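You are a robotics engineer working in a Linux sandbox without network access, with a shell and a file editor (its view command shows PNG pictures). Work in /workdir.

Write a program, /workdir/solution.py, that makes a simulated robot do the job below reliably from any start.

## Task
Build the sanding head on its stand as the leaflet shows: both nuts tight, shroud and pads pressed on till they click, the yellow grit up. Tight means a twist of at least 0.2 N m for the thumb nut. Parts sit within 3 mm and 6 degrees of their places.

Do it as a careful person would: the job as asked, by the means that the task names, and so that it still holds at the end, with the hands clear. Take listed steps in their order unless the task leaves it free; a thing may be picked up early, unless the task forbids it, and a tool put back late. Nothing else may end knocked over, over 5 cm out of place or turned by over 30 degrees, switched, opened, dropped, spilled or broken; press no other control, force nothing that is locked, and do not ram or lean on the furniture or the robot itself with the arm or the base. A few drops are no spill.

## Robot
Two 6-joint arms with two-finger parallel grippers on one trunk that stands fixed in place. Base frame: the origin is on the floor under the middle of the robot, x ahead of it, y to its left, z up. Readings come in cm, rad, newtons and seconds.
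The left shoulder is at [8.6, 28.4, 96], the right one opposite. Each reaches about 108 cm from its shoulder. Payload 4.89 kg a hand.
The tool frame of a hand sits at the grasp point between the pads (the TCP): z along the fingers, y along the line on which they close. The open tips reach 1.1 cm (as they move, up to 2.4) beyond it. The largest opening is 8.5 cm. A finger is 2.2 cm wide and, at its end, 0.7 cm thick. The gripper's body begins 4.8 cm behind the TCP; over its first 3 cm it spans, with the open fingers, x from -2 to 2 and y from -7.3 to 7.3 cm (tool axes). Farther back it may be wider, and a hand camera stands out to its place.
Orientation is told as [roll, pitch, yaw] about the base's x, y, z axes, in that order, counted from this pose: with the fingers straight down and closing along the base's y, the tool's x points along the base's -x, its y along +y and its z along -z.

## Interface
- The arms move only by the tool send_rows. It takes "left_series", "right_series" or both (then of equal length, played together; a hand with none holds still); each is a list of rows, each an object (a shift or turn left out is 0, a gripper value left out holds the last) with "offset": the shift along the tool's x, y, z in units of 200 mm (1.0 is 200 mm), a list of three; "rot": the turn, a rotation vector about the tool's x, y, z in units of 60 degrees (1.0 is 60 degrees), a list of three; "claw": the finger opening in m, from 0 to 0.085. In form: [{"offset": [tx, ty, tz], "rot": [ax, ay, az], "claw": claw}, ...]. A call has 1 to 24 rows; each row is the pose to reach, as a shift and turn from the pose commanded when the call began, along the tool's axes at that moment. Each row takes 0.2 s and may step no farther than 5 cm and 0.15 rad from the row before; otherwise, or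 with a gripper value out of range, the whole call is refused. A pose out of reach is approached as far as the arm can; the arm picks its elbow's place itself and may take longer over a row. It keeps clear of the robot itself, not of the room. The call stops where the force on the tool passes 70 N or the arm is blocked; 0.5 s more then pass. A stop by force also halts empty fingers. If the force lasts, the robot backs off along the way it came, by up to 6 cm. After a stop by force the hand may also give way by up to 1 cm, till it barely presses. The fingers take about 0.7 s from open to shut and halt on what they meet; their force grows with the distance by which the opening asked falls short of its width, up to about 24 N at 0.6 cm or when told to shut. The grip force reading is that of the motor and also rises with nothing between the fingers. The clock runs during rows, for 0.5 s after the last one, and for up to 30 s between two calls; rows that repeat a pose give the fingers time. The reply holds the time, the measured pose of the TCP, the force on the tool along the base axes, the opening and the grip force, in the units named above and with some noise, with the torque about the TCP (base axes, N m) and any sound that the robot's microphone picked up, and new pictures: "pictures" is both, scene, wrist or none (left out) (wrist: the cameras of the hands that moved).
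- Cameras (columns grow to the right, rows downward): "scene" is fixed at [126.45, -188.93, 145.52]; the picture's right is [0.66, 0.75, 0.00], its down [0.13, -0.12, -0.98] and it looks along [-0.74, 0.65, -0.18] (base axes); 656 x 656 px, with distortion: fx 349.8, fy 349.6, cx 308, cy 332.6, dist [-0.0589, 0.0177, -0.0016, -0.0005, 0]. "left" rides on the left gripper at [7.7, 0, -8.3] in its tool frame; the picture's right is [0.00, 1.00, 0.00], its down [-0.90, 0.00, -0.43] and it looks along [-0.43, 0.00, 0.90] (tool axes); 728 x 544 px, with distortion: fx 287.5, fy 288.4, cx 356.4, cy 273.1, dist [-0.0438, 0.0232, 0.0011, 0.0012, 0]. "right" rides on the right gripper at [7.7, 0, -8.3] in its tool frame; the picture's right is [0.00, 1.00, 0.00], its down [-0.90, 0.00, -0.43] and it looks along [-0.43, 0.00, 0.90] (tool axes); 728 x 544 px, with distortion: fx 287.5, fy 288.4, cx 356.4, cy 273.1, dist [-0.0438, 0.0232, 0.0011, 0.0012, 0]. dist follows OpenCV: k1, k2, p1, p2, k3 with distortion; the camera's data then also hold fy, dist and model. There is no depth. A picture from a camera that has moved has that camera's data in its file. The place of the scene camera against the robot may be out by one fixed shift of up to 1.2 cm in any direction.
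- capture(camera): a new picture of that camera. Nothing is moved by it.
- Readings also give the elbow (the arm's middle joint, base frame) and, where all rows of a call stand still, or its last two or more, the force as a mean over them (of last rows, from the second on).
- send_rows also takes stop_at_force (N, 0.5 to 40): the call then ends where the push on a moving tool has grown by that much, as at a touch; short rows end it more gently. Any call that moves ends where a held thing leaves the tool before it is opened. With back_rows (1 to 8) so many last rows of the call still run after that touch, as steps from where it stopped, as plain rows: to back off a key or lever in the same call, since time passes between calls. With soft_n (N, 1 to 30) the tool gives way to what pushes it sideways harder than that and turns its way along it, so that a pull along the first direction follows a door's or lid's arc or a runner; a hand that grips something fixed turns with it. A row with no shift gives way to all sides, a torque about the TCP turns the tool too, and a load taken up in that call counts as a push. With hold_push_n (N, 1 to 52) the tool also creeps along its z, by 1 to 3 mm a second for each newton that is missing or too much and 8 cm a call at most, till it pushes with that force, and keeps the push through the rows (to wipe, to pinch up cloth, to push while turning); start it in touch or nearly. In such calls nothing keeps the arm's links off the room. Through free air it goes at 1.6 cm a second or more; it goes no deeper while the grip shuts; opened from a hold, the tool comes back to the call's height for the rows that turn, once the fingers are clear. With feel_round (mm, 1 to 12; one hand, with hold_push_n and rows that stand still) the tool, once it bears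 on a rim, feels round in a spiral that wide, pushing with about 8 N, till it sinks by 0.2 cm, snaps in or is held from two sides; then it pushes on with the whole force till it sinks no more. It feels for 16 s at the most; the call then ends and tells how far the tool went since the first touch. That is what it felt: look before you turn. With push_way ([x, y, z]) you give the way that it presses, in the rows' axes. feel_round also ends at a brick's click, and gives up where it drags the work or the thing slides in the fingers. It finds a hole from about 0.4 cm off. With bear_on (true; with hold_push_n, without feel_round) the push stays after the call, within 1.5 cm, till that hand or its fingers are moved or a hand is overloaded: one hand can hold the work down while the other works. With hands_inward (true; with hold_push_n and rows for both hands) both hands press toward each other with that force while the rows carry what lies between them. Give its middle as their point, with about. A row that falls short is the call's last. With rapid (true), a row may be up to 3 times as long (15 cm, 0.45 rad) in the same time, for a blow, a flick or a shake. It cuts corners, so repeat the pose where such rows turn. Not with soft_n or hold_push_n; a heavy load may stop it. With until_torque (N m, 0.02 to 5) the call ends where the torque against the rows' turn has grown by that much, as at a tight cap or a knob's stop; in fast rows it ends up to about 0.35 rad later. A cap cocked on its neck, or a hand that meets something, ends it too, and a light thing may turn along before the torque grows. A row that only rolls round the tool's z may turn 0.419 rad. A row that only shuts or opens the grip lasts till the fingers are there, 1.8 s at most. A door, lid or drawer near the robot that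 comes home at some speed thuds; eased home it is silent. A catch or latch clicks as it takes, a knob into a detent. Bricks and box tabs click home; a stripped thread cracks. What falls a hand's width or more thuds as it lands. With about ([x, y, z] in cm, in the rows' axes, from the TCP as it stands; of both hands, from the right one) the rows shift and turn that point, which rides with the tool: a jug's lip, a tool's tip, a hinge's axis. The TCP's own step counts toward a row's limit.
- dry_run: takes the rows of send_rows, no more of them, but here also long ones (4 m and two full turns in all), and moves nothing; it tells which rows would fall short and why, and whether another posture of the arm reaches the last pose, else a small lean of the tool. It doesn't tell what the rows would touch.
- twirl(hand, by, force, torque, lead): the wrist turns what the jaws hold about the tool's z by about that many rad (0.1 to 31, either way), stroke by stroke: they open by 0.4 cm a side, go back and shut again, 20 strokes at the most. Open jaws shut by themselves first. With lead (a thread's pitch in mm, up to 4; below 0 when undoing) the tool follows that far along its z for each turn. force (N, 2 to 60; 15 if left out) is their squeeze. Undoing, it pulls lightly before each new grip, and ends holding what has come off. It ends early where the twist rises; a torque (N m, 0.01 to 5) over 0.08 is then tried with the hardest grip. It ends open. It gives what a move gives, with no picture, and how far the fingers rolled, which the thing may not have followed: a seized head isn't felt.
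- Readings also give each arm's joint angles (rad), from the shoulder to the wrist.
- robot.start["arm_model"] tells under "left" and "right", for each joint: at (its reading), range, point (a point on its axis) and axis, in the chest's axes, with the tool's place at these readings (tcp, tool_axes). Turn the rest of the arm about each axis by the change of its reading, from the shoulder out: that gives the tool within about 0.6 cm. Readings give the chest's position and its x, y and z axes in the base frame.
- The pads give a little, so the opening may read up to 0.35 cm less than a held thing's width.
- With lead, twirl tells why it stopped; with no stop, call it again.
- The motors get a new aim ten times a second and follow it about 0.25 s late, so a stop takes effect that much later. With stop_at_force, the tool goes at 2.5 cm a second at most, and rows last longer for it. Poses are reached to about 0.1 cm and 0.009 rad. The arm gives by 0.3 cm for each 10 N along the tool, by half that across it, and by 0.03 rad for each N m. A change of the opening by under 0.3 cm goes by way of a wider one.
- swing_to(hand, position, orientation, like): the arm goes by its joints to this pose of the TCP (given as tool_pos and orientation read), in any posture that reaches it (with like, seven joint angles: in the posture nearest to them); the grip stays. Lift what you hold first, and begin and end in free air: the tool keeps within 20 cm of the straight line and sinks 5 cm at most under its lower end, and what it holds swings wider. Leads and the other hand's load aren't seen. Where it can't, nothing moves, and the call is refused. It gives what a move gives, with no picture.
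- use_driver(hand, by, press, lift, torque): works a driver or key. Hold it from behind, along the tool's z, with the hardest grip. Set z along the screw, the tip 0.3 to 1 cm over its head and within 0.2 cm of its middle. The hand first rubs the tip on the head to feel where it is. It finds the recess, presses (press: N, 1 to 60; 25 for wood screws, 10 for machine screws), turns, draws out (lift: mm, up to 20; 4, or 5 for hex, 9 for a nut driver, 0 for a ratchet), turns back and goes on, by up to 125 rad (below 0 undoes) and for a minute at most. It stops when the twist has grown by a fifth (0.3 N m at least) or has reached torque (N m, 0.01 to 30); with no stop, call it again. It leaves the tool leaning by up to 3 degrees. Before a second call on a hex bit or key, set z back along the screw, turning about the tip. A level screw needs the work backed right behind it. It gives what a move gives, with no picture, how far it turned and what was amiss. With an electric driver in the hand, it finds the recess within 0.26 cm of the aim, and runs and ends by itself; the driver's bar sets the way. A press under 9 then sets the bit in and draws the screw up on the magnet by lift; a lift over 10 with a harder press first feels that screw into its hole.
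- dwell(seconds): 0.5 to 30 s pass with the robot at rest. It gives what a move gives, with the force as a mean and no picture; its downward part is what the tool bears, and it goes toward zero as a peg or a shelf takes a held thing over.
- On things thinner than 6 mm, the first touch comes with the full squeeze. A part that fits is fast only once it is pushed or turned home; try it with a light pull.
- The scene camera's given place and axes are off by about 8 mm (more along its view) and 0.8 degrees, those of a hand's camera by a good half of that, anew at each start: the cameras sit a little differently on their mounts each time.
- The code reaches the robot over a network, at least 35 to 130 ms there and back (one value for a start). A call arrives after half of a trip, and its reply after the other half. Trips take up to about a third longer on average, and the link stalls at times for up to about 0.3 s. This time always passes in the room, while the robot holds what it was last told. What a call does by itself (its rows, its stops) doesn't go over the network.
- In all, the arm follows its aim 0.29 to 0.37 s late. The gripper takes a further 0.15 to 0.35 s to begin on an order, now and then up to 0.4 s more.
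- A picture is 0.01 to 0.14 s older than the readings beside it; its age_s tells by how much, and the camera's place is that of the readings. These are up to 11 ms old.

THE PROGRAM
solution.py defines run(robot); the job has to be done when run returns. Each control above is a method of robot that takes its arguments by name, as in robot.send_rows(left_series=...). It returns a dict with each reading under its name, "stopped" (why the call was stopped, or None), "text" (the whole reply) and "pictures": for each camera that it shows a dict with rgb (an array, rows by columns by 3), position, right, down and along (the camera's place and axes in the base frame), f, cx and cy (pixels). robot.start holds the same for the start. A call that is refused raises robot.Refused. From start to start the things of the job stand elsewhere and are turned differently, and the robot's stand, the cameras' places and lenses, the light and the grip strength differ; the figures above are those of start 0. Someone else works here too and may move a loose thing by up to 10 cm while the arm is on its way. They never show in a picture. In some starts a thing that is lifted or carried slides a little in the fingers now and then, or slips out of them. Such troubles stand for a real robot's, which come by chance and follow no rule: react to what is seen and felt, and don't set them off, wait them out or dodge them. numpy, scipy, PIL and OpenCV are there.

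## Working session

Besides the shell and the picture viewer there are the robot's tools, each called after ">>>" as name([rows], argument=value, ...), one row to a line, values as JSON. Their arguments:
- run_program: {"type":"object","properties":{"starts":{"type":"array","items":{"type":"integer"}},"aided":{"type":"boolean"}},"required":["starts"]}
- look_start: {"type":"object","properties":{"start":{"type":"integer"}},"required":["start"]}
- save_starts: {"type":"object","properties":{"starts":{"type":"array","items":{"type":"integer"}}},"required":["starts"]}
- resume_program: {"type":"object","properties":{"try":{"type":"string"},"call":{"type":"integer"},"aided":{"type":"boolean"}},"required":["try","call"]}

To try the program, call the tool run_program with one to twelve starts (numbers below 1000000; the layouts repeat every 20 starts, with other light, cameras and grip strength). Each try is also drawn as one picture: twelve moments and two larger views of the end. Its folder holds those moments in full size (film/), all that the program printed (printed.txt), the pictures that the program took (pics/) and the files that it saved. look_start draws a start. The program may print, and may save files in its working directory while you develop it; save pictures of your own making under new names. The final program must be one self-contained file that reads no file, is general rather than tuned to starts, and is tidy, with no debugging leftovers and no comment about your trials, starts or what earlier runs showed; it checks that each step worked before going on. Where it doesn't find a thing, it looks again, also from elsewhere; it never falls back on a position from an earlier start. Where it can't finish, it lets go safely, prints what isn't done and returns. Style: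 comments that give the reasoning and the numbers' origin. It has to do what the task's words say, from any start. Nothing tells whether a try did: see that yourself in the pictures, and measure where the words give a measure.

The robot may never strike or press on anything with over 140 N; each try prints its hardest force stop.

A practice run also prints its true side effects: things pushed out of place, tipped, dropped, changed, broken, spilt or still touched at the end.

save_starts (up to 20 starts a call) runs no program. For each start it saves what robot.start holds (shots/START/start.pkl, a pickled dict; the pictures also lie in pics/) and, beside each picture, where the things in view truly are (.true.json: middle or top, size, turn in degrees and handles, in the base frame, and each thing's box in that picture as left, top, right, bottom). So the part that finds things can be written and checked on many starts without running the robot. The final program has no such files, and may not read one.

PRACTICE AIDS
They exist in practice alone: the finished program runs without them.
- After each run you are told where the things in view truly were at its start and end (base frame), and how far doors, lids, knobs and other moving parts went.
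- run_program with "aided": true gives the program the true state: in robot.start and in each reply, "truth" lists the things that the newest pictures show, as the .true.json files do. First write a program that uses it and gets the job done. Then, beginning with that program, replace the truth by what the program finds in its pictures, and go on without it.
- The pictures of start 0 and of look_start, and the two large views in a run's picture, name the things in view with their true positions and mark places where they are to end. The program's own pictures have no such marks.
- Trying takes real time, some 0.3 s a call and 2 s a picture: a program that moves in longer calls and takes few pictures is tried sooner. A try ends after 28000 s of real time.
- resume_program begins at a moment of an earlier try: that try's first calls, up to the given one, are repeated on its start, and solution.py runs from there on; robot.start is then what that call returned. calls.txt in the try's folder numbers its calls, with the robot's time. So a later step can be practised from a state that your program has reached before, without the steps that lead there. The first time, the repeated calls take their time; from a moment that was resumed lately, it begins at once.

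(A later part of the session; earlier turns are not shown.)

```bash
cd /workdir && cat src/60_job.py
```

```text
# ----------------------------------------------------------------------------------------------
# The job
# ----------------------------------------------------------------------------------------------

# The leaflet's steps. `place` is the part's seat on its support. `entry` is how far above that it
# meets the pins, studs or spindle that it has to fit, and `rest` how high it stays when merely laid
# on. `finish` is what makes it fast.
Step = collections.namedtuple("Step", "shape support place entry rest finish")
STEPS = (Step(PLATE, STAND, (0, 0, 4.0), 1.0, 0, None),
         Step(BUFFER, PLATE, (STUD, 0, 1.2), 4.6, 0, None), Step(BUFFER, PLATE, (-STUD, 0, 1.2), 4.6, 0, None),
         Step(MOTOR, PLATE, (0, 0, 1.6), 2.4, 0, None),
         Step(NUT, PLATE, (STUD, 0, 4.2), 1.6, 0.7, "tighten"), Step(NUT, PLATE, (-STUD, 0, 4.2), 1.6, 0.7, "tighten"),
         Step(FAN, MOTOR, (0, 0, 7.8), 2.05, 0, None),
         Step(SHROUD, MOTOR, (0, 0, 7.0), 0.8, 0.2, "press"),
         Step(BACKING, MOTOR, (0, 0, 9.8), 1.0, 0.1, "press"),
         Step(ABRASIVE, BACKING, (0, 0, 1.5), 0.1, 0, "press"))

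GENTLE = 2.5  # N; the bare plate tips when a stud's end bears about 3 N
THREAD_PITCH = 0.125
TIGHT = 0.32  # N m; the 0.2 that is asked for, and a margin of several times the sensor's noise
# Where to try again when a part meets a rim: the holes have 0.05 to 0.1 cm of play all round.
PECKS = [np.zeros(3)] + [radius * np.array([np.cos(angle), np.sin(angle), 0])
                         for radius, count in ((0.09, 6), (0.18, 11)) for angle in np.arange(count) * 2 * np.pi / count]
# The calibrating views of the stand, in its axes: distance, the hand's heading, and its tilt (degrees).
STAND_VIEWS = ((24, 25, (22, 0, 0)), (24, 25, (0, 25, 0)), (20, 90, (0, 0, 0)), (24, 155, (0, -25, 0)), (24, 155, (22, 0, 0)))


class Stuck(Exception):
    """A step has failed too often."""


class Job:
    def __init__(self, robot):
        self.robot, self.sounds = robot, []
        self.arms = [Arm(robot, hand, self.sounds) for hand in HANDS]
        self.bench = self.planner = None
        self.floor = 12.5  # how high over the bench unknown things may reach: the motor on the board
        self.focus = None  # where the trouble was, till it has been looked into
        self.shunned = []  # grips that have failed
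        self.undone = [f"{verb} the {step.shape.name}" for step in STEPS for verb in ("fit", step.finish) if verb]

    @property
    def arm(self):
        return self.planner.active

    # -- Moving and looking ------------------------------------------------------------------------

    def go(self, arm, goal, opening=None):
        if arm is not self.arm:
            self.go(self.arm, self.arm.home)
            self.planner.active = arm
        arm.travel(goal, self.planner.room(arm, floor=self.floor), opening)

    def look_at(self, target, distance, eyes=(), arm=None, near=None):
        """A picture of the target from another side than those of `eyes`."""
        options = [(cost + 1.5 * (candidate is not (arm or self.arm)), candidate, tool)
                   for candidate in ([self.arm] if self.arm.held else self.arms) for cost, tool in
                   self.planner.vantage(candidate, target, distance, candidate.commanded if near is None else near, eyes)[:4]]
        for _, candidate, tool in sorted(options, key=lambda option: option[0]):
            try:
                self.go(candidate, tool)
                return candidate.look()
            except NoPath:
                continue
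        raise Trouble("no hand can get a view of the place")

    def locate_stand(self):
        """Find the stand in the first pictures, or else from higher up. Returns the views."""
        views = [View(arm.camera, self.robot.start["pictures"][arm.hand], arm.opening) for arm in self.arms]
        lookouts = [(arm, other, (x, y * side, 116)) for x, y in ((52, 22), (35, 35), (68, 22))
                    for arm, other, side in ((*self.arms, 1), (*self.arms[::-1], -1))]
        while not (stand := find_stand(views)):
            if not lookouts:
                raise Stuck("the stand isn't to be seen")
            arm, other, place = lookouts.pop(0)
            # Nothing is known of the bench yet, so the hand stays as high as it began.
            arm.travel(pose(FINGERS_DOWN, place), Room(arm.measured[2, 3] - 5, (), other.spine(other.commanded)))
            views.append(arm.look())
        self.bench = Bench(stand)
        self.bench.leaflet = Thing(LEAFLET_ANYWHERE, stand.at @ shift(0, 16, -BOARD_THICKNESS) @ LEAFLET_LEAN)
        self.planner = Planner(self.bench, self.arms)
        return views

    def survey(self):
        """Look over the bench with both hands, calibrate their cameras on the stand, and find the parts."""
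        far, close = self.locate_stand(), []
        frame, cameras = self.bench.stand.at, [arm.camera for arm in self.arms]
        for arm, side in zip(self.arms[::-1], (1, -1)):
            plan = [(far, (side * u, -3, 0), 37, 90, (12, 0, 0)) for u in (27, 8)]
            for views, target, distance, yaw, tilt in plan + [(close, (0, 0, 3), *view) for view in STAND_VIEWS[::-side]]:
                rotation = frame[:3, :3] @ turn(np.radians(tilt)) @ turn(UP * np.radians(yaw)) @ FINGERS_DOWN
                tool = arm.aimed(rotation, carry(frame, target), distance)
                if arm.kinematics.reaches(arm.kinematics.posture(tool)):
                    with contextlib.suppress(NoPath):
                        self.go(arm, tool)
                        views.append(arm.look())
        # The mounts' errors shift the stand by up to 20 pixels in the close views, so the far ones go first.
        upright, views = (3, 3, 3, 1e-4, 1e-4, 0.5), far + close
        stand, = adjust([self.bench.stand], far, upright, COARSE, cameras=cameras)
        stand, = adjust([stand], views, upright, (14, 12, 10, 8, 6, 5, 4, 3, 3, 2, 2, 2), cameras=cameras)
        if agreement(stand, close) < LIKELY:
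            raise Trouble("the views of the stand don't agree")
        shunned, self.bench = self.bench.leaflet, Bench(stand)
        self.planner.bench = self.bench
        self.bench.leaflet = self.bench.locate_leaflet(views) or shunned
        self.bench.take_stock(views)
        # The parts lie all over the pictures, and so pin down how the cameras are turned.
        parts = [part for part in self.bench.loose if part.quality > SURE]
        fits = adjust([stand, *parts], views, [upright] + [(1, 1, 1, 0.02, 0.02, 0.1)] * len(parts), (4, 3, 2, 2),
                      [self.bench.leaflet], cameras=cameras)
        for thing, fit in zip([stand, *parts], fits):
            thing.at = fit.at
        self.bench.board.at, self.bench.height = stand.at, stand.at[2, 3] - BOARD_THICKNESS
        if self.bench.missing():
            self.take_stock()
        self.floor = 2.5  # the low parts, should one have been moved

    def take_stock(self, near=None):
        """Look afresh for what is missing: about the place `near`, then all over the bench, then more closely."""
        board, views = self.bench.board.at, []
        rounds = [[(carry(board, (u, 0, 0)), 35) for u in (-28, -10, 10, 28)],
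                  [(carry(board, (u, v * np.sign(u + 1), 0)), 27) for u in (-30, -15, 0, 15, 30) for v in (-12, 12)]]
        for spots in ([[(near, 27)] * 2] if near is not None else []) + rounds:
            for spot, distance in spots:
                with contextlib.suppress(Trouble):
                    eyes = [view.at[:3, 3] for view in views] if spots[0][0] is near else []
                    views.append(self.look_at(spot, distance, eyes))
            if views:
                self.bench.take_stock(views)
            if not self.bench.missing():
                return

    def find_head(self):
        """The head isn't where it was: look for it from two sides, well above it."""
        views = [self.look_at(self.bench.stand.middle, 32)]
        views.append(self.look_at(self.bench.stand.middle, 32, [views[0].at[:3, 3]]))
        held = [Thing(self.arm.held.shape, view.tool @ self.arm.held.at) for view in views if self.arm.held]
        if not (self.bench.measure_head(views, held) or self.bench.find_head(views, held)):
            raise Trouble("the stand and its parts aren't to be seen")

    # -- Taking and setting down -------------------------------------------------------------------

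    def take(self, part, straight, places):
        """Look at the part closely, grip it and lift it. Tells whether there was a grip to be had."""
        shape, self.focus = part.shape, part.middle
        opening, back = HANDLING[shape].width + JAW_PLAY, shift(0, 0, -standoff(shape))
        views = []
        for _ in range(5):
            choice = self.planner.best_grip(part, straight, places, self.shunned)
            if choice is None:
                return False
            arm, tool = choice
            distance, angle = gap_between(arm.commanded, tool @ back)
            if len(views) > 1 and arm is self.arm and distance < 1.2 and angle < 0.3:
                break
            if views:
                self.go(arm, tool @ back, opening)
                views.append(arm.look())
            else:
                eye = carry(tool @ back, arm.camera.mount[:3, 3])
                views.append(self.look_at(part.middle, 17 + shape.reach / 2, [eye], arm, tool))
            if not self.bench.confirm(part, views[-3:]):
                self.bench.loose.remove(part)
                raise Trouble(f"the {shape.name} isn't where it was")
        else:
            raise Trouble(f"the views of the {shape.name} don't agree")
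        self.shunned.append(tool)
        self.close_in(tool, shape)
        arm.set_opening(0)
        if not self.grips(shape):
            width = arm.opening
            self.let_go(shape)
            raise Trouble(f"the fingers shut to {width:.1f} cm, not on the {shape.name}")
        self.bench.loose.remove(part)
        arm.held = Thing(shape, inverse(arm.measured) @ part.at)
        arm.held.at[1, 3] -= carry(arm.held.at, UP * HANDLING[shape].band)[1]  # the pads have centred it
        if straight:
            self.see_hold(arm.look(), False)
        self.shunned.pop()
        self.lift()
        return True

    def close_in(self, tool, shape):
        """From the standoff, slide the open fingers over the part, in stages that let the arm's aim settle."""
        self.arm.line(tool @ shift(0, 0, -standoff(shape)), opening=HANDLING[shape].width + JAW_PLAY)
        for back, pace in ((1.5, 0.5), (0.5, 0.3), (0, 0.2)):
            stopped = self.arm.line(tool @ shift(0, 0, -back), pace, stop_at_force=4)
            if stopped and gap_between(self.arm.measured, tool)[0] > 0.3:
                self.arm.line(tool @ shift(0, 0, -standoff(shape)), 1.0)
                raise Trouble(f"a finger met something by the {shape.name}")

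    def grips(self, shape):
        """The pads give by up to 0.35 cm."""
        return -0.45 < self.arm.opening - HANDLING[shape].width < 0.3

    def check_grip(self):
        if not self.grips(self.arm.held.shape):
            raise Trouble(f"the {self.arm.held.shape.name} has slipped out")

    def see_hold(self, view, carried):
        """Find how the part sits in the fingers.

        One picture tells its distance only by its size, and poorly. So its depth between the
        fingers is kept as it was gripped, unless the picture shows that it has slid.
        """
        held, axes = self.arm.held, view.tool[:3, :3]
        guess = Thing(held.shape, view.tool @ held.at)
        spinning = 0.27 if held.shape is FAN else 0.1 if held.shape is MOTOR else 0
        fit = recognise(guess, [view], [], (0.4, 0.15, 0, 0, 0.05, spinning), (0.3, 0.1, 1e-3, 0.01, 0.02, 0.02), axes)
        if carried and (np.linalg.norm(fit.middle - guess.middle) > 0.1 or fit.quality < 0.8 * held.quality):
            slid = recognise(guess, [view], [], (1, 0.15, 1, 0, 0.4, spinning), (0.5, 0.1, 0.5, 0.01, 0.2, 0.02), axes)
            fit = slid if slid.quality > 0.95 * fit.quality else fit
        if fit.quality < 0.2:
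            raise Trouble(f"the {held.shape.name} can't be made out in the fingers")
        held.at, held.quality = inverse(view.tool) @ fit.at, fit.quality

    def lift(self):
        """Raise the hand till what it holds is off whatever it sat on."""
        arm, room = self.arm, self.planner.room(self.arm)
        points = carry(arm.commanded @ arm.held.at, arm.held.shape.skin)
        rise = next((rise for rise in range(3, 9) if room.distance(points + UP * rise).min() > 1.2), 9)
        postures = arm.kinematics.posture(moved(arm.commanded, UP * rise))
        goal = arm.kinematics.tool_pose(arm.raised(postures, 0))
        stopped = arm.line(goal, 0.5, stop_at_force=14)  # well over the heaviest part's 5.3 N
        self.check_grip()
        if stopped:
            raise Trouble(f"the {arm.held.shape.name} is caught")

    def let_go(self, shape):
        self.arm.held = None
        self.arm.set_opening(HANDLING[shape].width + JAW_PLAY)
        self.arm.line(self.arm.commanded @ shift(0, 0, -standoff(shape)), 1.5)

    def set_down(self):
        """Stand the held part on a free place of the board, and look where it has come to rest."""
        arm, held = self.arm, self.arm.held
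        cost, tool = self.planner.best_place(arm, held, self.planner.rests(Thing(held.shape, arm.commanded @ held.at)))
        if cost == np.inf:
            raise Trouble(f"there is no room to set the {held.shape.name} down")
        self.go(arm, moved(tool, UP * 3))
        self.check_grip()
        for height, pace in ((0.8, 0.4), (-1, 0.1)):
            if arm.line(moved(tool, UP * height), pace, stop_at_force=GENTLE):
                break
        part = Thing(held.shape, tool @ held.at)
        self.let_go(held.shape)
        self.bench.loose.append(part)
        self.focus = part.middle
        if not self.bench.confirm(part, [self.look_at(part.middle, 20)]):
            self.bench.loose.remove(part)
            self.take_stock(self.focus)

    def stage(self, part):
        if not self.take(part, False, self.planner.rests(part)):
            raise Trouble(f"no hand can get at the {part.shape.name}")
        self.set_down()

    def draw_near(self):
        """Fetch parts that only a slanting hand can reach, while the head isn't yet in the forearm's way."""
        for part in list(self.bench.loose):
            tools = grips_of(part, True)[0] @ shift(0, 0, -standoff(part.shape))
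            if lean(part.at) < 0.6 and not any(arm.kinematics.reaches(arm.kinematics.posture(tools)).any()
                                               for arm in self.arms):
                self.stage(part)

    # -- Fitting -----------------------------------------------------------------------------------

    def seat(self, step):
        support, = (thing for thing in self.bench.head if thing.shape is step.support)
        return support.at @ shift(*step.place)

    def hover(self, step):
        """How far above its seat the part is clear of all that it has to go over."""
        seat = self.seat(step)[:3, 3]
        points = np.vstack([carry(thing.at, thing.shape.skin) for thing in self.bench.head]) - seat
        return points[np.hypot(*points[:, :2].T) < step.shape.reach + 1, 2].max() + 1.3

    def seats(self, step):
        """The poses in which the part is on its seat, in the planner's form."""
        def places(held):
            seat = moved(self.seat(step), UP * step.rest)
            yaws = np.arange(24) * np.pi / 12 if step.shape.round else (0, np.pi)
            poses = np.array([seat @ spin(yaw) for yaw in yaws])
            # The camera should look past the motor at a nut's stud, not through it.
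            eyes = (poses @ inverse(held.at) @ shift(8, 0, 0))[:, :2, 3] - self.bench.stand.at[:2, 3]
            costs = 0.2 * np.maximum(14 - np.linalg.norm(eyes, axis=1), 0) * (step.shape is NUT)
            return poses, costs, self.hover(step) + 1, (0,)
        return places

    def fit(self, step):
        """Fetch the step's part, put it on its seat, let go, and see that it sits there."""
        for _ in range(4):
            if not any(part.shape is step.shape for part in self.bench.loose):
                self.take_stock()
            parts = [part for part in self.bench.loose if part.shape is step.shape]
            if not parts:
                raise Trouble(f"no {step.shape.name} is to be found")
            parts.sort(key=lambda part: lean(part.at) + 0.01 * np.linalg.norm(part.middle - self.seat(step)[:3, 3]))
            if any(self.take(part, True, self.seats(step)) for part in parts):
                break
            self.stage(parts[0])
        else:
            raise Trouble(f"the {step.shape.name} can't be gripped straight")
        self.sounds.clear()
        self.insert(step, self.line_up(step))
        placed = self.arm.measured @ self.arm.held.at
        self.let_go(step.shape)
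        seat = self.seat(step)
        part = Thing(step.shape, moved(seat @ spin(heading(placed) - heading(seat)), UP * step.rest))
        self.inspect(step, part, step.rest)
        self.bench.fitted.append(part)

    def line_up(self, step):
        """Bring the part over its seat, and measure both in one picture. Returns the tool's pose for the seat."""
        arm = self.arm
        for looks in range(4):
            cost, tool = self.planner.best_place(arm, arm.held, self.seats(step))
            if cost == np.inf:
                raise Trouble(f"the {step.shape.name} can't be fitted as it is held")
            above = moved(tool, UP * (self.hover(step) - step.rest))
            distance, angle = gap_between(arm.commanded, above)
            if looks and distance < 0.6 and angle < 0.08:
                return moved(tool, -UP * step.rest)
            self.go(arm, above)
            self.focus = self.seat(step)[:3, 3]
            self.check_grip()
            view = arm.look()
            self.see_hold(view, True)
            if not self.bench.measure_head([view], [Thing(step.shape, view.tool @ arm.held.at)]):
                self.find_head()
        raise Trouble(f"the {step.shape.name} keeps shifting in the fingers")

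    def insert(self, step, tool):
        """Lower the part lightly. Where it meets a rim or a shoulder, lift it and try a little to the side."""
        arm, aim, ledge = self.arm, tool, np.inf

        def height():
            return arm.measured[2, 3] - tool[2, 3]

        # Short rows at the entry, since a stop takes effect 0.3 s late.
        stages = ((step.entry + 0.9, 0.35), (step.entry + 0.3, 0.2), (step.entry - 0.45, 0.07), (step.rest - 0.05, 0.12))
        while True:
            arm.line(moved(aim, UP * height()), bound=height() < step.entry)
            blocked = any(arm.line(moved(aim, UP * level), pace, bound=level < step.entry, stop_at_force=GENTLE)
                          for level, pace in stages if step.rest - 0.1 < level < height() - 0.1)
            self.check_grip()
            if not blocked or height() < step.rest + 0.3:
                return
            if height() < ledge - 0.3:
                # Once it is on, its play limits the search.
                centre, ledge = aim, height()
                pecks = list(PECKS if ledge > step.entry - 0.3 else PECKS[1:7])
            if not pecks:
                break
            aim = moved(centre, pecks.pop(0))
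            arm.line(moved(arm.commanded, UP * 0.4), bound=True)
        if ledge > step.entry - 0.3:  # one that is well on may yet slide home when it is let go
            arm.line(moved(tool, UP * self.hover(step)), 1.0)
            raise Trouble(f"the {step.shape.name} doesn't go on")

    def inspect(self, step, part, rest):
        """See from two sides that the part is on its seat, at most `rest` above it, and measure the head anew."""
        self.focus = part.middle
        views = [self.arm.look()]
        views.append(self.look_at(part.middle, 15 + part.shape.reach, [views[0].at[:3, 3]]))
        self.bench.measure_head(views, [] if part in self.bench.fitted else [part])
        others, seat = self.bench.things(but=part), self.seat(step)
        fit = recognise(part, views, others, (0.2, 0.2, 0.7, 0, 0, 0.27 * (part.shape is FAN)), (0.2, 0.2, 1, 1e-4, 1e-4, 0.05))
        aside, above = np.linalg.norm((fit.at - seat)[:2, 3]), (fit.at - seat)[2, 3]
        askew = 0 if part.shape.round else abs(np.sin(heading(fit.at) - heading(seat)))
        if fit.quality > LIKELY and aside < 0.22 and -0.25 < above < rest + 0.22 and askew < 0.06:
            part.at = moved(fit.at, UP * (min(max(above, 0), rest) - above))
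            return
        if part in self.bench.fitted:
            raise Trouble(f"the {part.shape.name} stands {above:.2f} cm high and {aside:.2f} cm aside")
        fit = recognise(part, views, others)
        if fit.quality > LIKELY:
            self.bench.loose.append(fit)
        raise Trouble(f"the {part.shape.name} isn't on its seat")

    def grip_in_place(self, part, twists=(0,)):
        """The arm and the tool pose for a straight grip on a fitted part."""
        choice = self.planner.best_grip(part, True, lambda held: ([part.at], np.zeros(1), standoff(part.shape), twists))
        if choice is None:
            raise Trouble(f"no hand can get at the {part.shape.name}")
        return choice

    def tighten(self, step):
        """Run the nut down in quarter turns till it is tight.

        The plate merely lies on the stand, so the hand corrects its place only while it is open.
        """
        nut = self.bench.fitted[-1]
        arm, tool = self.grip_in_place(nut, (0, -TWIST, TWIST))
        self.go(arm, tool @ shift(0, 0, -standoff(NUT)), HANDLING[NUT].width + JAW_PLAY)
        self.close_in(tool, NUT)
        lowest = tool[2, 3] - (nut.at - self.seat(step))[2, 3]
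        advance, opening = THREAD_PITCH * TWIST / np.pi, HANDLING[NUT].width + 0.8
        for _ in range(40):  # the thread takes about 23 strokes
            angle = turn_vector(inverse(tool) @ arm.commanded)[2]
            back = [tool @ spin(turned) for turned in np.linspace(angle, -TWIST, 6)]
            arm.send([arm.commanded] + back + back[-1:], opening)
            start = arm.commanded
            rows = [start @ shift(0, 0, advance * part) @ spin(2 * TWIST * part) for part in np.linspace(0, 1, 9)]
            seated = arm.send(rows, 0, bound=True, until_torque=0.25)
            if not self.grips(NUT):
                self.let_go(NUT)
                raise Trouble("the fingers have missed the nut")
            if seated and (torque := self.twist_up()) >= TIGHT:
                break
            tool[:2, 3] += 0.005 * np.clip(arm.read("force")[:2], -4, 4)  # towards the stud's axis
            tool[2, 3] = max(tool[2, 3] - advance, lowest)
        else:
            self.let_go(NUT)
            raise Trouble("the nut turns without getting tight")
        self.let_go(NUT)
        self.inspect(step, nut, 0)
        print(f"nut twisted to {torque:.2f} N m")

    def twist_up(self):
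        """Turn on in steps of a degree, reading the torque at rest, till it is enough or doesn't grow."""
        torque = 0.0
        for steps in range(20):
            self.arm.send([self.arm.commanded @ spin(0.02)] * 2, bound=True)
            torque = self.arm.read("wrist_torque")[2]
            if torque >= TIGHT or steps > 4 and torque < 0.12:
                break
        return torque

    def clicked(self):
        heard = " ".join(self.sounds)
        return heard.rfind("snap") > heard.rfind("pop")

    def press(self, step):
        """Push the part home with the fingertips, harder each time, till it clicks."""
        part = self.bench.fitted[-1]
        if not self.clicked():
            arm, tool = self.grip_in_place(part)
            opening = 5.0 if part.shape is SHROUD else 2.0  # on the shroud's rim, or near a pad's middle
            tool[2, 3] = part.at[2, 3] + part.shape.height + tip_reach(opening)
            self.go(arm, moved(tool, UP * 3), opening)
            for force in (12, 20, 30):
                arm.line(moved(tool, UP * 0.4), 0.5)
                arm.line(moved(tool, -UP * 1.6), 0.08, stop_at_force=force)
                if self.clicked():
                    break
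            arm.line(moved(tool, UP * 6), 1.0)
            if not self.clicked():
                raise Trouble(f"the {part.shape.name} doesn't click")
            self.inspect(step, part, 0)
        part.at[2, 3] = self.seat(step)[2, 3]

    # -- Seeing it through -------------------------------------------------------------------------

    def recover(self):
        """Get the hand free and empty, and look afresh where the trouble was."""
        arm = self.arm
        if arm.held and not self.grips(arm.held.shape):
            self.focus = np.r_[arm.measured[:2, 3], self.bench.height]
            arm.held = None
        if arm.held:
            self.lift()
            self.set_down()
        else:
            self.take_stock(self.focus)

    def persist(self, action, *arguments):
        """Try an action up to six times."""
        for attempt in range(6):
            try:
                if attempt and self.planner:
                    self.recover()
                return action(*arguments)
            except (Trouble, self.robot.Refused) as trouble:
                print(f"trouble: {trouble}")
        raise Stuck("it has failed six times")

    def build(self):
        self.persist(self.survey)
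        with contextlib.suppress(Stuck):
            self.persist(self.draw_near)
        for step in STEPS:
            for action in (self.fit, step.finish and getattr(self, step.finish)):
                if action:
                    self.persist(action, step)
                    print("done:", self.undone.pop(0))

    def withdraw(self):
        """Put down what is still held, and take the hands away."""
        if self.planner:
            with contextlib.suppress(Trouble, self.robot.Refused):
                if self.arm.held:
                    self.set_down()
            with contextlib.suppress(Trouble, self.robot.Refused):
                self.go(self.arm, self.arm.home)


def run(robot):
    job = Job(robot)
    try:
        job.build()
    except Stuck as reason:
        print(f"Giving up: {reason}. Not done: {', '.join(job.undone)}.")
    finally:
        job.withdraw()
```

```bash
cd /workdir && cat dev/debug.py dev/lib.py dev/ed.py dev/fake.py dev/t_hold.py && cat dev/mech.py && ls runs
```

```text
# ---- development hooks (never in the final file) ----
import pickle, time, traceback, builtins
np.set_printoptions(precision=2, suppress=True, linewidth=200)
_LOG = open('log.txt', 'w'); _S = dict(job=None, n=0, truth=[], t0=time.time())
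def log(*a):
    job = _S['job']; t = max(arm.reading['clock'] for arm in job.arms) if job else 0
    builtins.print('%6.1f %4.0f' % (t, time.process_time()), *a, file=_LOG, flush=True)
def print(*a):
    log('>>', *a)
    if not str(a[0]).startswith('done'): builtins.print('%.0f' % max(arm.reading['clock'] for arm in _S['job'].arms), *a)
def _err(thing):
    ts = [t for t in _S['truth'] if t['name'] == thing.shape.name.replace('stand', 'wrist stand')]
    if not ts: return ''
    mid = thing.middle
    t = min(ts, key=lambda t: np.linalg.norm(mid - t['centre']))
    return 'ERR %s tilt %.1f/%s yaw %.1f/%s' % (mid - t['centre'], np.degrees(lean(thing.at)), t['tilt'], np.degrees(heading(thing.at)), t['yaw'])
def _wrap(cls, name, after=None, before=None):
    f = getattr(cls, name)
    def g(self, *a, **k):
        if before: before(self, *a, **k)
        r = f(self, *a, **k)
        if after: after(self, r, *a, **k)
        return r
    setattr(cls, name, g)
def _look(self):
    r = self.robot.capture(camera=self.hand); _S['truth'] = r.get('truth') or []
    v = View(self.camera, r['pictures'][self.hand], self.opening); _S['n'] += 1; v.n = _S['n']
    pic = dict(r['pictures'][self.hand]); pic['rgb'] = cv2.imencode('.png', pic['rgb'])[1]
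    job = _S['job']; b = job.bench
    state = [(t.shape.name, t.at.copy(), t in b.head) for t in b.things()] if b else []
    pickle.dump(dict(pic=pic, hand=self.hand, gap=self.opening, truth=_S['truth'], cor=self.camera.correction.copy(), mount=self.camera.mount, hues=list(self.camera.wood_hues), state=state, held=self.held and (self.held.shape.name, self.held.at.copy())), open('v%03d.pkl' % v.n, 'wb'))
    return v
Arm.look = _look
def _sent(self, r, tools, openings=None, **o):
    _S['calls'] = _S.get('calls', 0) + 1
    if r or self.reading.get('heard') or 'until_torque' in o or (o.get('bound') and len(tools) == 2 and len(o) == 1):
        log('    ', self.hand[0], len(tools), list(o.values()), 'err', (self.measured - tools[-1])[:3, 3], 'z %.2f' % self.measured[2, 3], 'F', self.read('force'), 'T', self.read('wrist_torque'), 'gap', self.opening, (r or '')[:90].replace('stopped in row', 'STOP').replace('the force on the tool changed by as much as was asked', 'force').replace('the torque grew by the amount asked', 'torque').split(';')[0], self.reading.get('heard') or '')
_wrap(Arm, 'send', _sent)
_wrap(Job, '__init__', lambda s, r, *a: _S.update(job=s))
_wrap(Job, 'survey', lambda s, r: [log('stand', _err(s.bench.stand), [a.camera.correction for a in s.arms])] + [log('  ', p.shape.name, '%.2f' % p.quality, carry(inverse(s.bench.board.at), p.middle), '%.0f' % np.degrees(lean(p.at))) for p in s.bench.loose])
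_wrap(Bench, 'confirm', lambda s, r, p, v: log('  confirm', p.shape.name, r, '%.2f' % p.quality, [getattr(x, 'n', 0) for x in v], _err(p)))
_wrap(Bench, 'take_stock', lambda s, r, v: log('  stock', len(v), 'missing', [m.name for m in s.missing()]))
_wrap(Bench, 'measure_head', lambda s, r, v, *a, **k: log('  head', r, [getattr(x, 'n', 0) for x in v], ' | '.join(t.shape.name[-5:] + ' ' + _err(t)[4:].split(' tilt')[0] for t in s.head if t.shape in (STAND, PLATE, MOTOR, BACKING))))
_wrap(Planner, 'best_grip', lambda s, r, p, st, *a: log('  grip', p.shape.name, 'straight' if st else 'pitched', r and (r[0].hand, 'lean %.0f yaw %.0f' % (180 - np.degrees(lean(r[1])), np.degrees(heading(r[1]))))))
def _hold(s, r, view, carried):
    h = s.arm.held; T = Thing(h.shape, view.tool @ h.at)
    free, = adjust([T], [view], (0.5, 0.1, 0.5, 0.01, 0.2, 0.02), (3, 2, 2, 2), axes=view.tool[:3, :3])
    log('  hold', view.n, h.shape.name, carried, 'q %.2f' % h.quality, 'mid', h.middle, 'axis', h.at[:2, 2] * 57.3, 'free', carry(inverse(view.tool), free.middle) - h.middle, (view.tool[:3, :3].T @ free.at[:3, 2])[:2] * 57.3, _err(T))
_wrap(Job, 'see_hold', _hold)
_wrap(Job, 'inspect', lambda s, r, step, p, rest: log('  inspected', p.shape.name, (p.at - s.seat(step))[:3, 3], _err(p)))
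_wrap(Job, 'insert', lambda s, r, step, tool: log('  inserted', step.shape.name, s.arm.hand, 'intool', (inverse(tool) @ s.arm.measured)[:3, 3], 'instand', s.bench.stand.at[:3, :3].T @ (s.arm.measured - tool)[:3, 3]))
for _n in ('find_head', 'take', 'insert', 'set_down', 'recover', 'tighten', 'press', 'line_up', 'lift', 'take_stock'):
    _wrap(Job, _n, before=lambda s, *a, _n=_n, **k: log(_n))
_run = run
def run(robot):
    try: _run(robot)
    except Exception: log(traceback.format_exc()); raise
    job = _S['job']; builtins.print('END', 'undone', len(job.undone), 'clock %.0f cpu %.0f calls %d pics %d' % (max(arm.reading['clock'] for arm in job.arms), time.process_time(), _S['calls'], _S['n']))
import glob, pickle, json, os, sys, time
for _f in sorted(glob.glob('/workdir/src/[1-9]*.py')):
    exec(compile(open(_f).read(), _f, 'exec'))
np.set_printoptions(precision=3, suppress=True, linewidth=170)
BYNAME = {s.name: s for s in (PLATE, BUFFER, MOTOR, NUT, FAN, SHROUD, BACKING, ABRASIVE)}
BYNAME['wrist stand'] = STAND
def load(f): return pickle.load(open(f, 'rb'))
def true_thing(t):
    """upright things only"""
    s = BYNAME.get(t['name'])
    if s is None or t['tilt']: return None
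    return Thing(s, pose(turn(UP * np.radians(t['yaw'])), [*t['centre'][:2], t['foot_top_z'][0]]))
def tool_of(r, h): return pose(Rotation.from_euler('xyz', r[h + '_orientation']).as_matrix() @ FINGERS_DOWN, r[h + '_tool_pos'])
def cameras_of(st): return {h: Camera(st['pictures'][h], tool_of(st, h)) for h in HANDS}
def start_views(st, cams): return [View(cams[h], st['pictures'][h], st[h + '_finger_gap']) for h in HANDS]
def draw(view, things, k=1, others=(), colour=(0, 0, 255)):
    im = cv2.resize(view.picture['rgb'][:, :, ::-1], None, fx=k, fy=k, interpolation=cv2.INTER_CUBIC)
    for t in things:
        e = Edges(view, t, [o for o in list(things) + list(others) if o is not t])
        for a in view.project(carry(t.at, e.samples[:, :3]))[0]: cv2.circle(im, tuple(np.round((a + .5) * k - .5).astype(int)), 1 if k < 3 else 2, colour, -1)
    return im
def crop(view, thing, size=220, others=(), extra=()):
    q = view.project(carry(thing.at, thing.shape.skin))[0]; c = (q.min(0) + q.max(0)) / 2; r = np.ptp(q, axis=0).max() / 2 + 8; k = size / (2 * r)
    M = np.array([[k, 0, size / 2 - k * c[0]], [0, k, size / 2 - k * c[1]]])
    im = cv2.warpAffine(view.picture['rgb'][:, :, ::-1], M, (size, size), flags=cv2.INTER_CUBIC)
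    for t in [thing, *extra]:
        e = Edges(view, t, [o for o in others if o is not t])
        for a in view.project(carry(t.at, e.samples[:, :3]))[0]: cv2.circle(im, tuple(np.round(M @ np.r_[a, 1]).astype(int)), 1, (0, 0, 255) if t is thing else (0, 255, 0), -1)
    return im
def tile(ims, cols, name='/workdir/pics/g.png'):
    ims = list(ims)
    while len(ims) % cols: ims.append(ims[0] * 0)
    cv2.imwrite(name, np.vstack([np.hstack(ims[i:i + cols]) for i in range(0, len(ims), cols)]))
PAL = np.array([(110,160,190),(220,220,220),(30,30,30),(160,110,70),(200,0,0),(0,255,255),(0,160,200),(0,110,255),(0,0,220),(255,150,255)], np.uint8)
def truth_of(n):
    T = {}
    for c in ('scene', 'left', 'right'):
        for t in json.load(open(f'/workdir/shots/{n % 20}/pics/000_{c}.true.json'))['things']: T[(t['name'], tuple(t['centre']))] = t
    return list(T.values())
SHAPES = {s.name: s for s in (STAND, PLATE, BUFFER, MOTOR, NUT, FAN, SHROUD, BACKING, ABRASIVE, LEAFLET)}
def replay(run, n):
    """view, bench, held, truth of a logged picture"""
    d = load(glob.glob(f'/workdir/runs/{run}*/v{n:03d}.pkl')[0]); pic = d['pic']; pic['rgb'] = cv2.imdecode(pic['rgb'], 1)
    cam = Camera.__new__(Camera); cam.mount, cam.correction, cam.wood_hues = d['mount'], d['cor'], d['hues'][:-1]
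    v = View(cam, pic, d['gap']); B = None
    for name, at, head in d['state']:
        t = Thing(SHAPES[name], at)
        if name == 'stand': B = Bench(t)
        elif name == 'leaflet': B.leaflet = t
        else: (B.fitted if head else B.loose).append(t)
    held = d['held'] and Thing(SHAPES[d['held'][0]], v.tool @ d['held'][1])
    return v, B, held, d['truth']
def tintim(v): return np.vstack([PAL[:9], [(255, 255, 255), (255, 150, 255)]]).astype(np.uint8)[v.tints]
def sub(path, old, new):
    p='/workdir/'+path; s=open(p).read()
    assert s.count(old)==1, (path, s.count(old), old[:60])
    open(p,'w').write(s.replace(old,new))
def between(path, first, last, new):
    """replace from the start of `first` up to (not including) `last`"""
    p='/workdir/'+path; s=open(p).read()
    assert s.count(first)==1, (path, s.count(first), first[:60])
    i=s.index(first); j=s.index(last,i+len(first)) if last else len(s)
    open(p,'w').write(s[:i]+new+s[j:])
V,B,A,G,J,S='src/30_vision.py','src/35_bench.py','src/40_arm.py','src/50_grips.py','src/60_job.py','src/20_shapes.py'
# kinematic stand-in for the robot: follows rows exactly, no pictures
exec(open('/workdir/dev/lib.py').read())
class Fake:
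    class Refused(Exception): pass
    def __init__(s, n):
        s.start = load(f'/workdir/shots/{n}/start.pkl'); s.r = dict(s.start); s.r['stopped'] = None
        s.start['truth'] = json.load(open(f'/workdir/shots/{n}/pics/000_left.true.json'))['things']
    def send_rows(s, **kw):
        for h in HANDS:
            rows = kw.get(h + '_series')
            if not rows: continue
            P = pose(Rotation.from_euler('xyz', s.r[h + '_orientation']).as_matrix() @ FINGERS_DOWN, s.r[h + '_tool_pos']); last = P
            for row in rows:
                Q = P @ pose(turn(np.array(row['rot']) * np.pi / 3), np.array(row['offset']) * 20)
                d, a = gap_between(last, Q); assert d <= 5 and a <= .15, (d, a); last = Q
            s.r = dict(s.r); s.r[h + '_tool_pos'] = Q[:3, 3]; s.r[h + '_orientation'] = Rotation.from_matrix(Q[:3, :3] @ FINGERS_DOWN).as_euler('xyz'); s.r['clock'] += .2 * len(rows) + .6
        return s.r
    def capture(s, camera): return {'pictures': {camera: None}}
exec(open('/workdir/dev/lib.py').read())
import re
rows=[]
for d in sorted(glob.glob('/workdir/runs/'+sys.argv[1]+'_start*')):
    for l in open(d+'/log.txt'):
        m=re.search(r'hold (\d+) (.*) (False|True) q (\S+) mid \[(.*?)\]',l)
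        if not m: continue
        r=load(d+'/v%03d.pkl'%int(m[1])); tool=camera_pose(r['pic'])@inverse(r['mount']); g=Thing(SHAPES[r['held'][0]],r['held'][1]).middle; f=np.array(m[5].split(),float)
        ts=[carry(inverse(tool),t['centre']) for t in r['truth'] if t['name']==m[2]]
        if not ts: continue
        t=min(ts,key=lambda t:np.linalg.norm(t-g)); rows.append((d[-7:],r['hand'][0],m[2],m[3],t,g-t,f-t))
for key in sorted(set((r[2],r[3]) for r in rows)):
    R=[r for r in rows if (r[2],r[3])==key]
    print('%-14s %-5s n=%2d'%(*key,len(R)),'true',np.mean([r[4] for r in R],0).round(2),'guess-true',np.mean([r[5] for r in R],0).round(2),np.std([r[5] for r in R],0).round(2),'fit-true',np.mean([r[6] for r in R],0).round(2),np.std([r[6] for r in R],0).round(2))
for key in sorted(set((r[0],r[1]) for r in rows)):
    R=[r for r in rows if (r[0],r[1])==key and r[3]=='False']
    if R: print(key,len(R),'true y %.2f'%np.mean([r[4][1] for r in R]),'guess-true',np.mean([r[5] for r in R],0).round(2),'fit-true',np.mean([r[6] for r in R],0).round(2))
import pickle
np.set_printoptions(precision=3,suppress=True,linewidth=160)
def tool_down(yaw,p): return pose(turn(UP*yaw)@FINGERS_DOWN,p)
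def tip(g): return 1.1-4.4+np.sqrt(5.75**2-(g/2-.55)**2)
class A:
    def __init__(s,robot,h):
        s.r=robot; s.h=h; s.last=robot.start; s.cmd=s.now()
    def now(s): return pose(Rotation.from_euler('xyz',s.last[s.h+'_orientation']).as_matrix()@FINGERS_DOWN,s.last[s.h+'_tool_pos'])
    def tell(s,tag):
        r=s.last;h=s.h
        extra={k:str(v)[:170].replace('the force on the tool changed by as much as was asked; the commanded pose now lies on the row\'s line, as far along as the tool got','FORCE') for k,v in r.items() if not any(k.startswith(x) for x in('stopped in','arm_model','left_','right_','chest','text','pictures','truth','clock','left joints','right joints')) and v is not None}
        print('%s t=%.1f'%(tag,r['clock']),r[h+'_tool_pos'],r[h+'_orientation'],'F',r[h+'_force'],'T',r[h+'_wrist_torque'],'gap',r[h+'_finger_gap'],r[h+'_gripper_force'],extra)
    def rows(s,ps,claw=None,**kw):
        out=[]
        for P in ps:
            d=inverse(s.cmd)@P; row={'offset':(d[:3,3]/20).tolist(),'rot':(turn_vector(d)/(np.pi/3)).tolist()}
            if claw is not None: row['claw']=claw/100
            out.append(row)
        s.last=s.r.send_rows(**{s.h+'_series':out},**kw)
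        s.cmd=ps[-1]
        d,a=gap_between(s.cmd,s.now())
        if s.last['stopped'] or 'hold_push_n' in kw or d>.25 or a>.015: s.cmd=s.now()
        return s.last
    def go(s,P,claw=None,step=4.,**kw):
        d,a=gap_between(s.cmd,P); n=max(1,int(np.ceil(max(d/step,a/.14))))
        ps=[between(s.cmd,P,i/n) for i in range(1,n+1)]
        for i in range(0,n,24):
            if s.rows(ps[i:i+24],claw,**kw)['stopped']: break
    def grip(s,g): s.rows([s.cmd]*2,g)
    def creep(s,P,hs):
        bias=np.zeros(3)
        for h in hs:
            s.go(moved(P,UP*h+bias)); e=moved(P,UP*h)[:3,3]-s.now()[:3,3]; print('   err',e); bias=bias+.7*e
        return moved(P,bias)
    def snap(s,name):
        r=s.r.capture(camera=s.h); pickle.dump(dict(pic=r['pictures'][s.h],tool=s.now(),gap=s.last[s.h+'_finger_gap'],truth=r.get('truth')),open(name+'.pkl','wb'))
        return r.get('truth')
    def over(s,P,z,claw=None):
        c=s.cmd
        if c[2,3]<z: s.go(pose(c[:3,:3],[c[0,3],c[1,3],z]))
        s.go(pose(P[:3,:3],[P[0,3],P[1,3],z]),claw)
S=np.array([59.01,8.79,75.2]); Y=np.radians(-45.0); U=np.array([np.cos(Y),np.sin(Y),0])
def show(tr,name):
    for t in tr or []:
        if t['name'] in(name,): print('   TRUE',t['name'],t['centre'],t['yaw'],t['tilt'],t['foot_top_z'],{k:v for k,v in t.items() if k not in('name','centre','yaw','tilt','foot_top_z','size','box')})
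def pick(a,tag,p,yaw,w,tipz,z=92):
    P=tool_down(yaw,np.array(p)+UP*(tipz+tip(w))); a.over(P,z,min(8.5,w+1.6)); a.go(moved(P,UP*7)); a.snap(tag+'_pre'); Q=a.creep(P,[4,2]); a.go(Q); a.grip(0); a.tell(tag+' gripped'); a.snap(tag+'_grip')
    a.go(moved(a.cmd,UP*6)); a.tell(tag+' lifted'); a.snap(tag+'_held')
def put(a,tag,name,p,yaw,w,tipz,entry,z,push=10):
    P=tool_down(yaw,np.array(p)+UP*(tipz+tip(w))); a.over(P,z); Q=a.creep(P,[entry+1.5,entry+.9,entry+.3]); show(a.snap(tag+'_above'),name)
    a.go(moved(Q,-UP*.3),step=.25,stop_at_force=6); a.tell(tag+' down'); print('   short',a.now()[2,3]-P[2,3])
    if a.now()[2,3]-P[2,3]>.4:
        a.rows([a.cmd]*3,hold_push_n=push,feel_round=3); a.tell(tag+' felt'); print('   short',a.now()[2,3]-P[2,3])
    else:
        a.rows([a.cmd]*8,hold_push_n=push); a.tell(tag+' pushed'); print('   short',a.now()[2,3]-P[2,3])
    show(a.snap(tag+'_in'),name)
def free(a,tag,name,w,up=7):
    a.grip(w+1.2); a.tell(tag+' open'); a.go(moved(a.cmd,UP*up)); show(a.snap(tag+'_after'),name)
def short(r): return (r['stopped'] or '')[:150]
def put2(a,tag,name,p,yaw,w,tipz,entry,z,force=2,over=.15):
    P=tool_down(yaw,np.array(p)+UP*(tipz+tip(w))); a.over(P,z); Q=a.creep(P,[entry+2,entry+1.3,entry+.8,entry+.3]); show(a.snap(tag+'_above'),name)
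    for i in range(4):
        a.go(moved(Q,-UP*over),step=.1,stop_at_force=force); a.tell(tag+' down'); print('   short',a.now()[2,3]-P[2,3],'lat',(a.now()-P)[:2,3])
        if a.now()[2,3]-P[2,3]<.12: break
    show(a.snap(tag+'_in'),name)
    return P
def rawrows(a,items,**kw):
    out=[]
    for P,c in items:
        d=inverse(a.cmd)@P; out.append({'offset':(d[:3,3]/20).tolist(),'rot':(turn_vector(d)/(np.pi/3)).tolist(),'claw':c/100})
    a.last=a.r.send_rows(**{a.h+'_series':out},**kw); a.cmd=items[-1][0]
    if a.last['stopped']: a.cmd=a.now()
def tighten(a,C,n_fast):
    # C: hand over the nut at the middle of its stroke, gripping
    H=np.pi/4; dz=.125/4
    a.cmd=a.cmd; a.go(C@spin(H)); z=0
    def stroke(z,g):
        B=moved(C,-UP*z)
        return [(B@spin(H),3.3)]+[(B@spin(H-k*H/2),3.3) for k in range(1,5)]+[(B@spin(-H),3.3),(B@spin(-H),g)],[(moved(B,-UP*dz*k/4)@spin(-H+k*H/2),g) for k in range(1,5)]+[(moved(B,-UP*dz)@spin(H),g)]
    for i in range(n_fast//2):
        p,q=stroke(z,0); z+=dz; p2,q2=stroke(z,0); z+=dz
        rawrows(a,p+q+p2+q2); a.tell('fast')
        if i%3==0: show(a.snap('s'),'thumb nut')
    hit=0
    for i in range(14):
        p,q=stroke(z,0); z+=dz
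        rawrows(a,p); a.tell('  reg'); B=a.cmd
        rawrows(a,[(moved(B,-UP*dz*k/8)@spin(k*H/4),0) for k in range(1,9)],until_torque=.3); a.tell('slow'); tr=a.snap('s'); show(tr,'thumb nut')
        if a.last['stopped']:
            a.last=a.r.dwell(seconds=.5); a.tell('dwell')
            show(tr,'wrist stand'); show(tr,'air motor'); hit+=1
            a.grip(3.3); a.go(moved(C,-UP*z)@spin(H))
            if hit==2: break
    a.grip(3.5); a.go(moved(C,-UP*z)); a.go(moved(a.cmd,UP*10))
002_start6
003_start6
004_start6
005_start6
006_start6
007_start6
008_start6
009_start6
010_start1
010_start16
010_start19
010_start3
011_start0
011_start10
011_start14
011_start15
011_start17
011_start18
011_start19
011_start2
011_start3
011_start4
011_start8
011_start9
012_start12
012_start6
013_start0
013_start12
013_start2
013_start6
```

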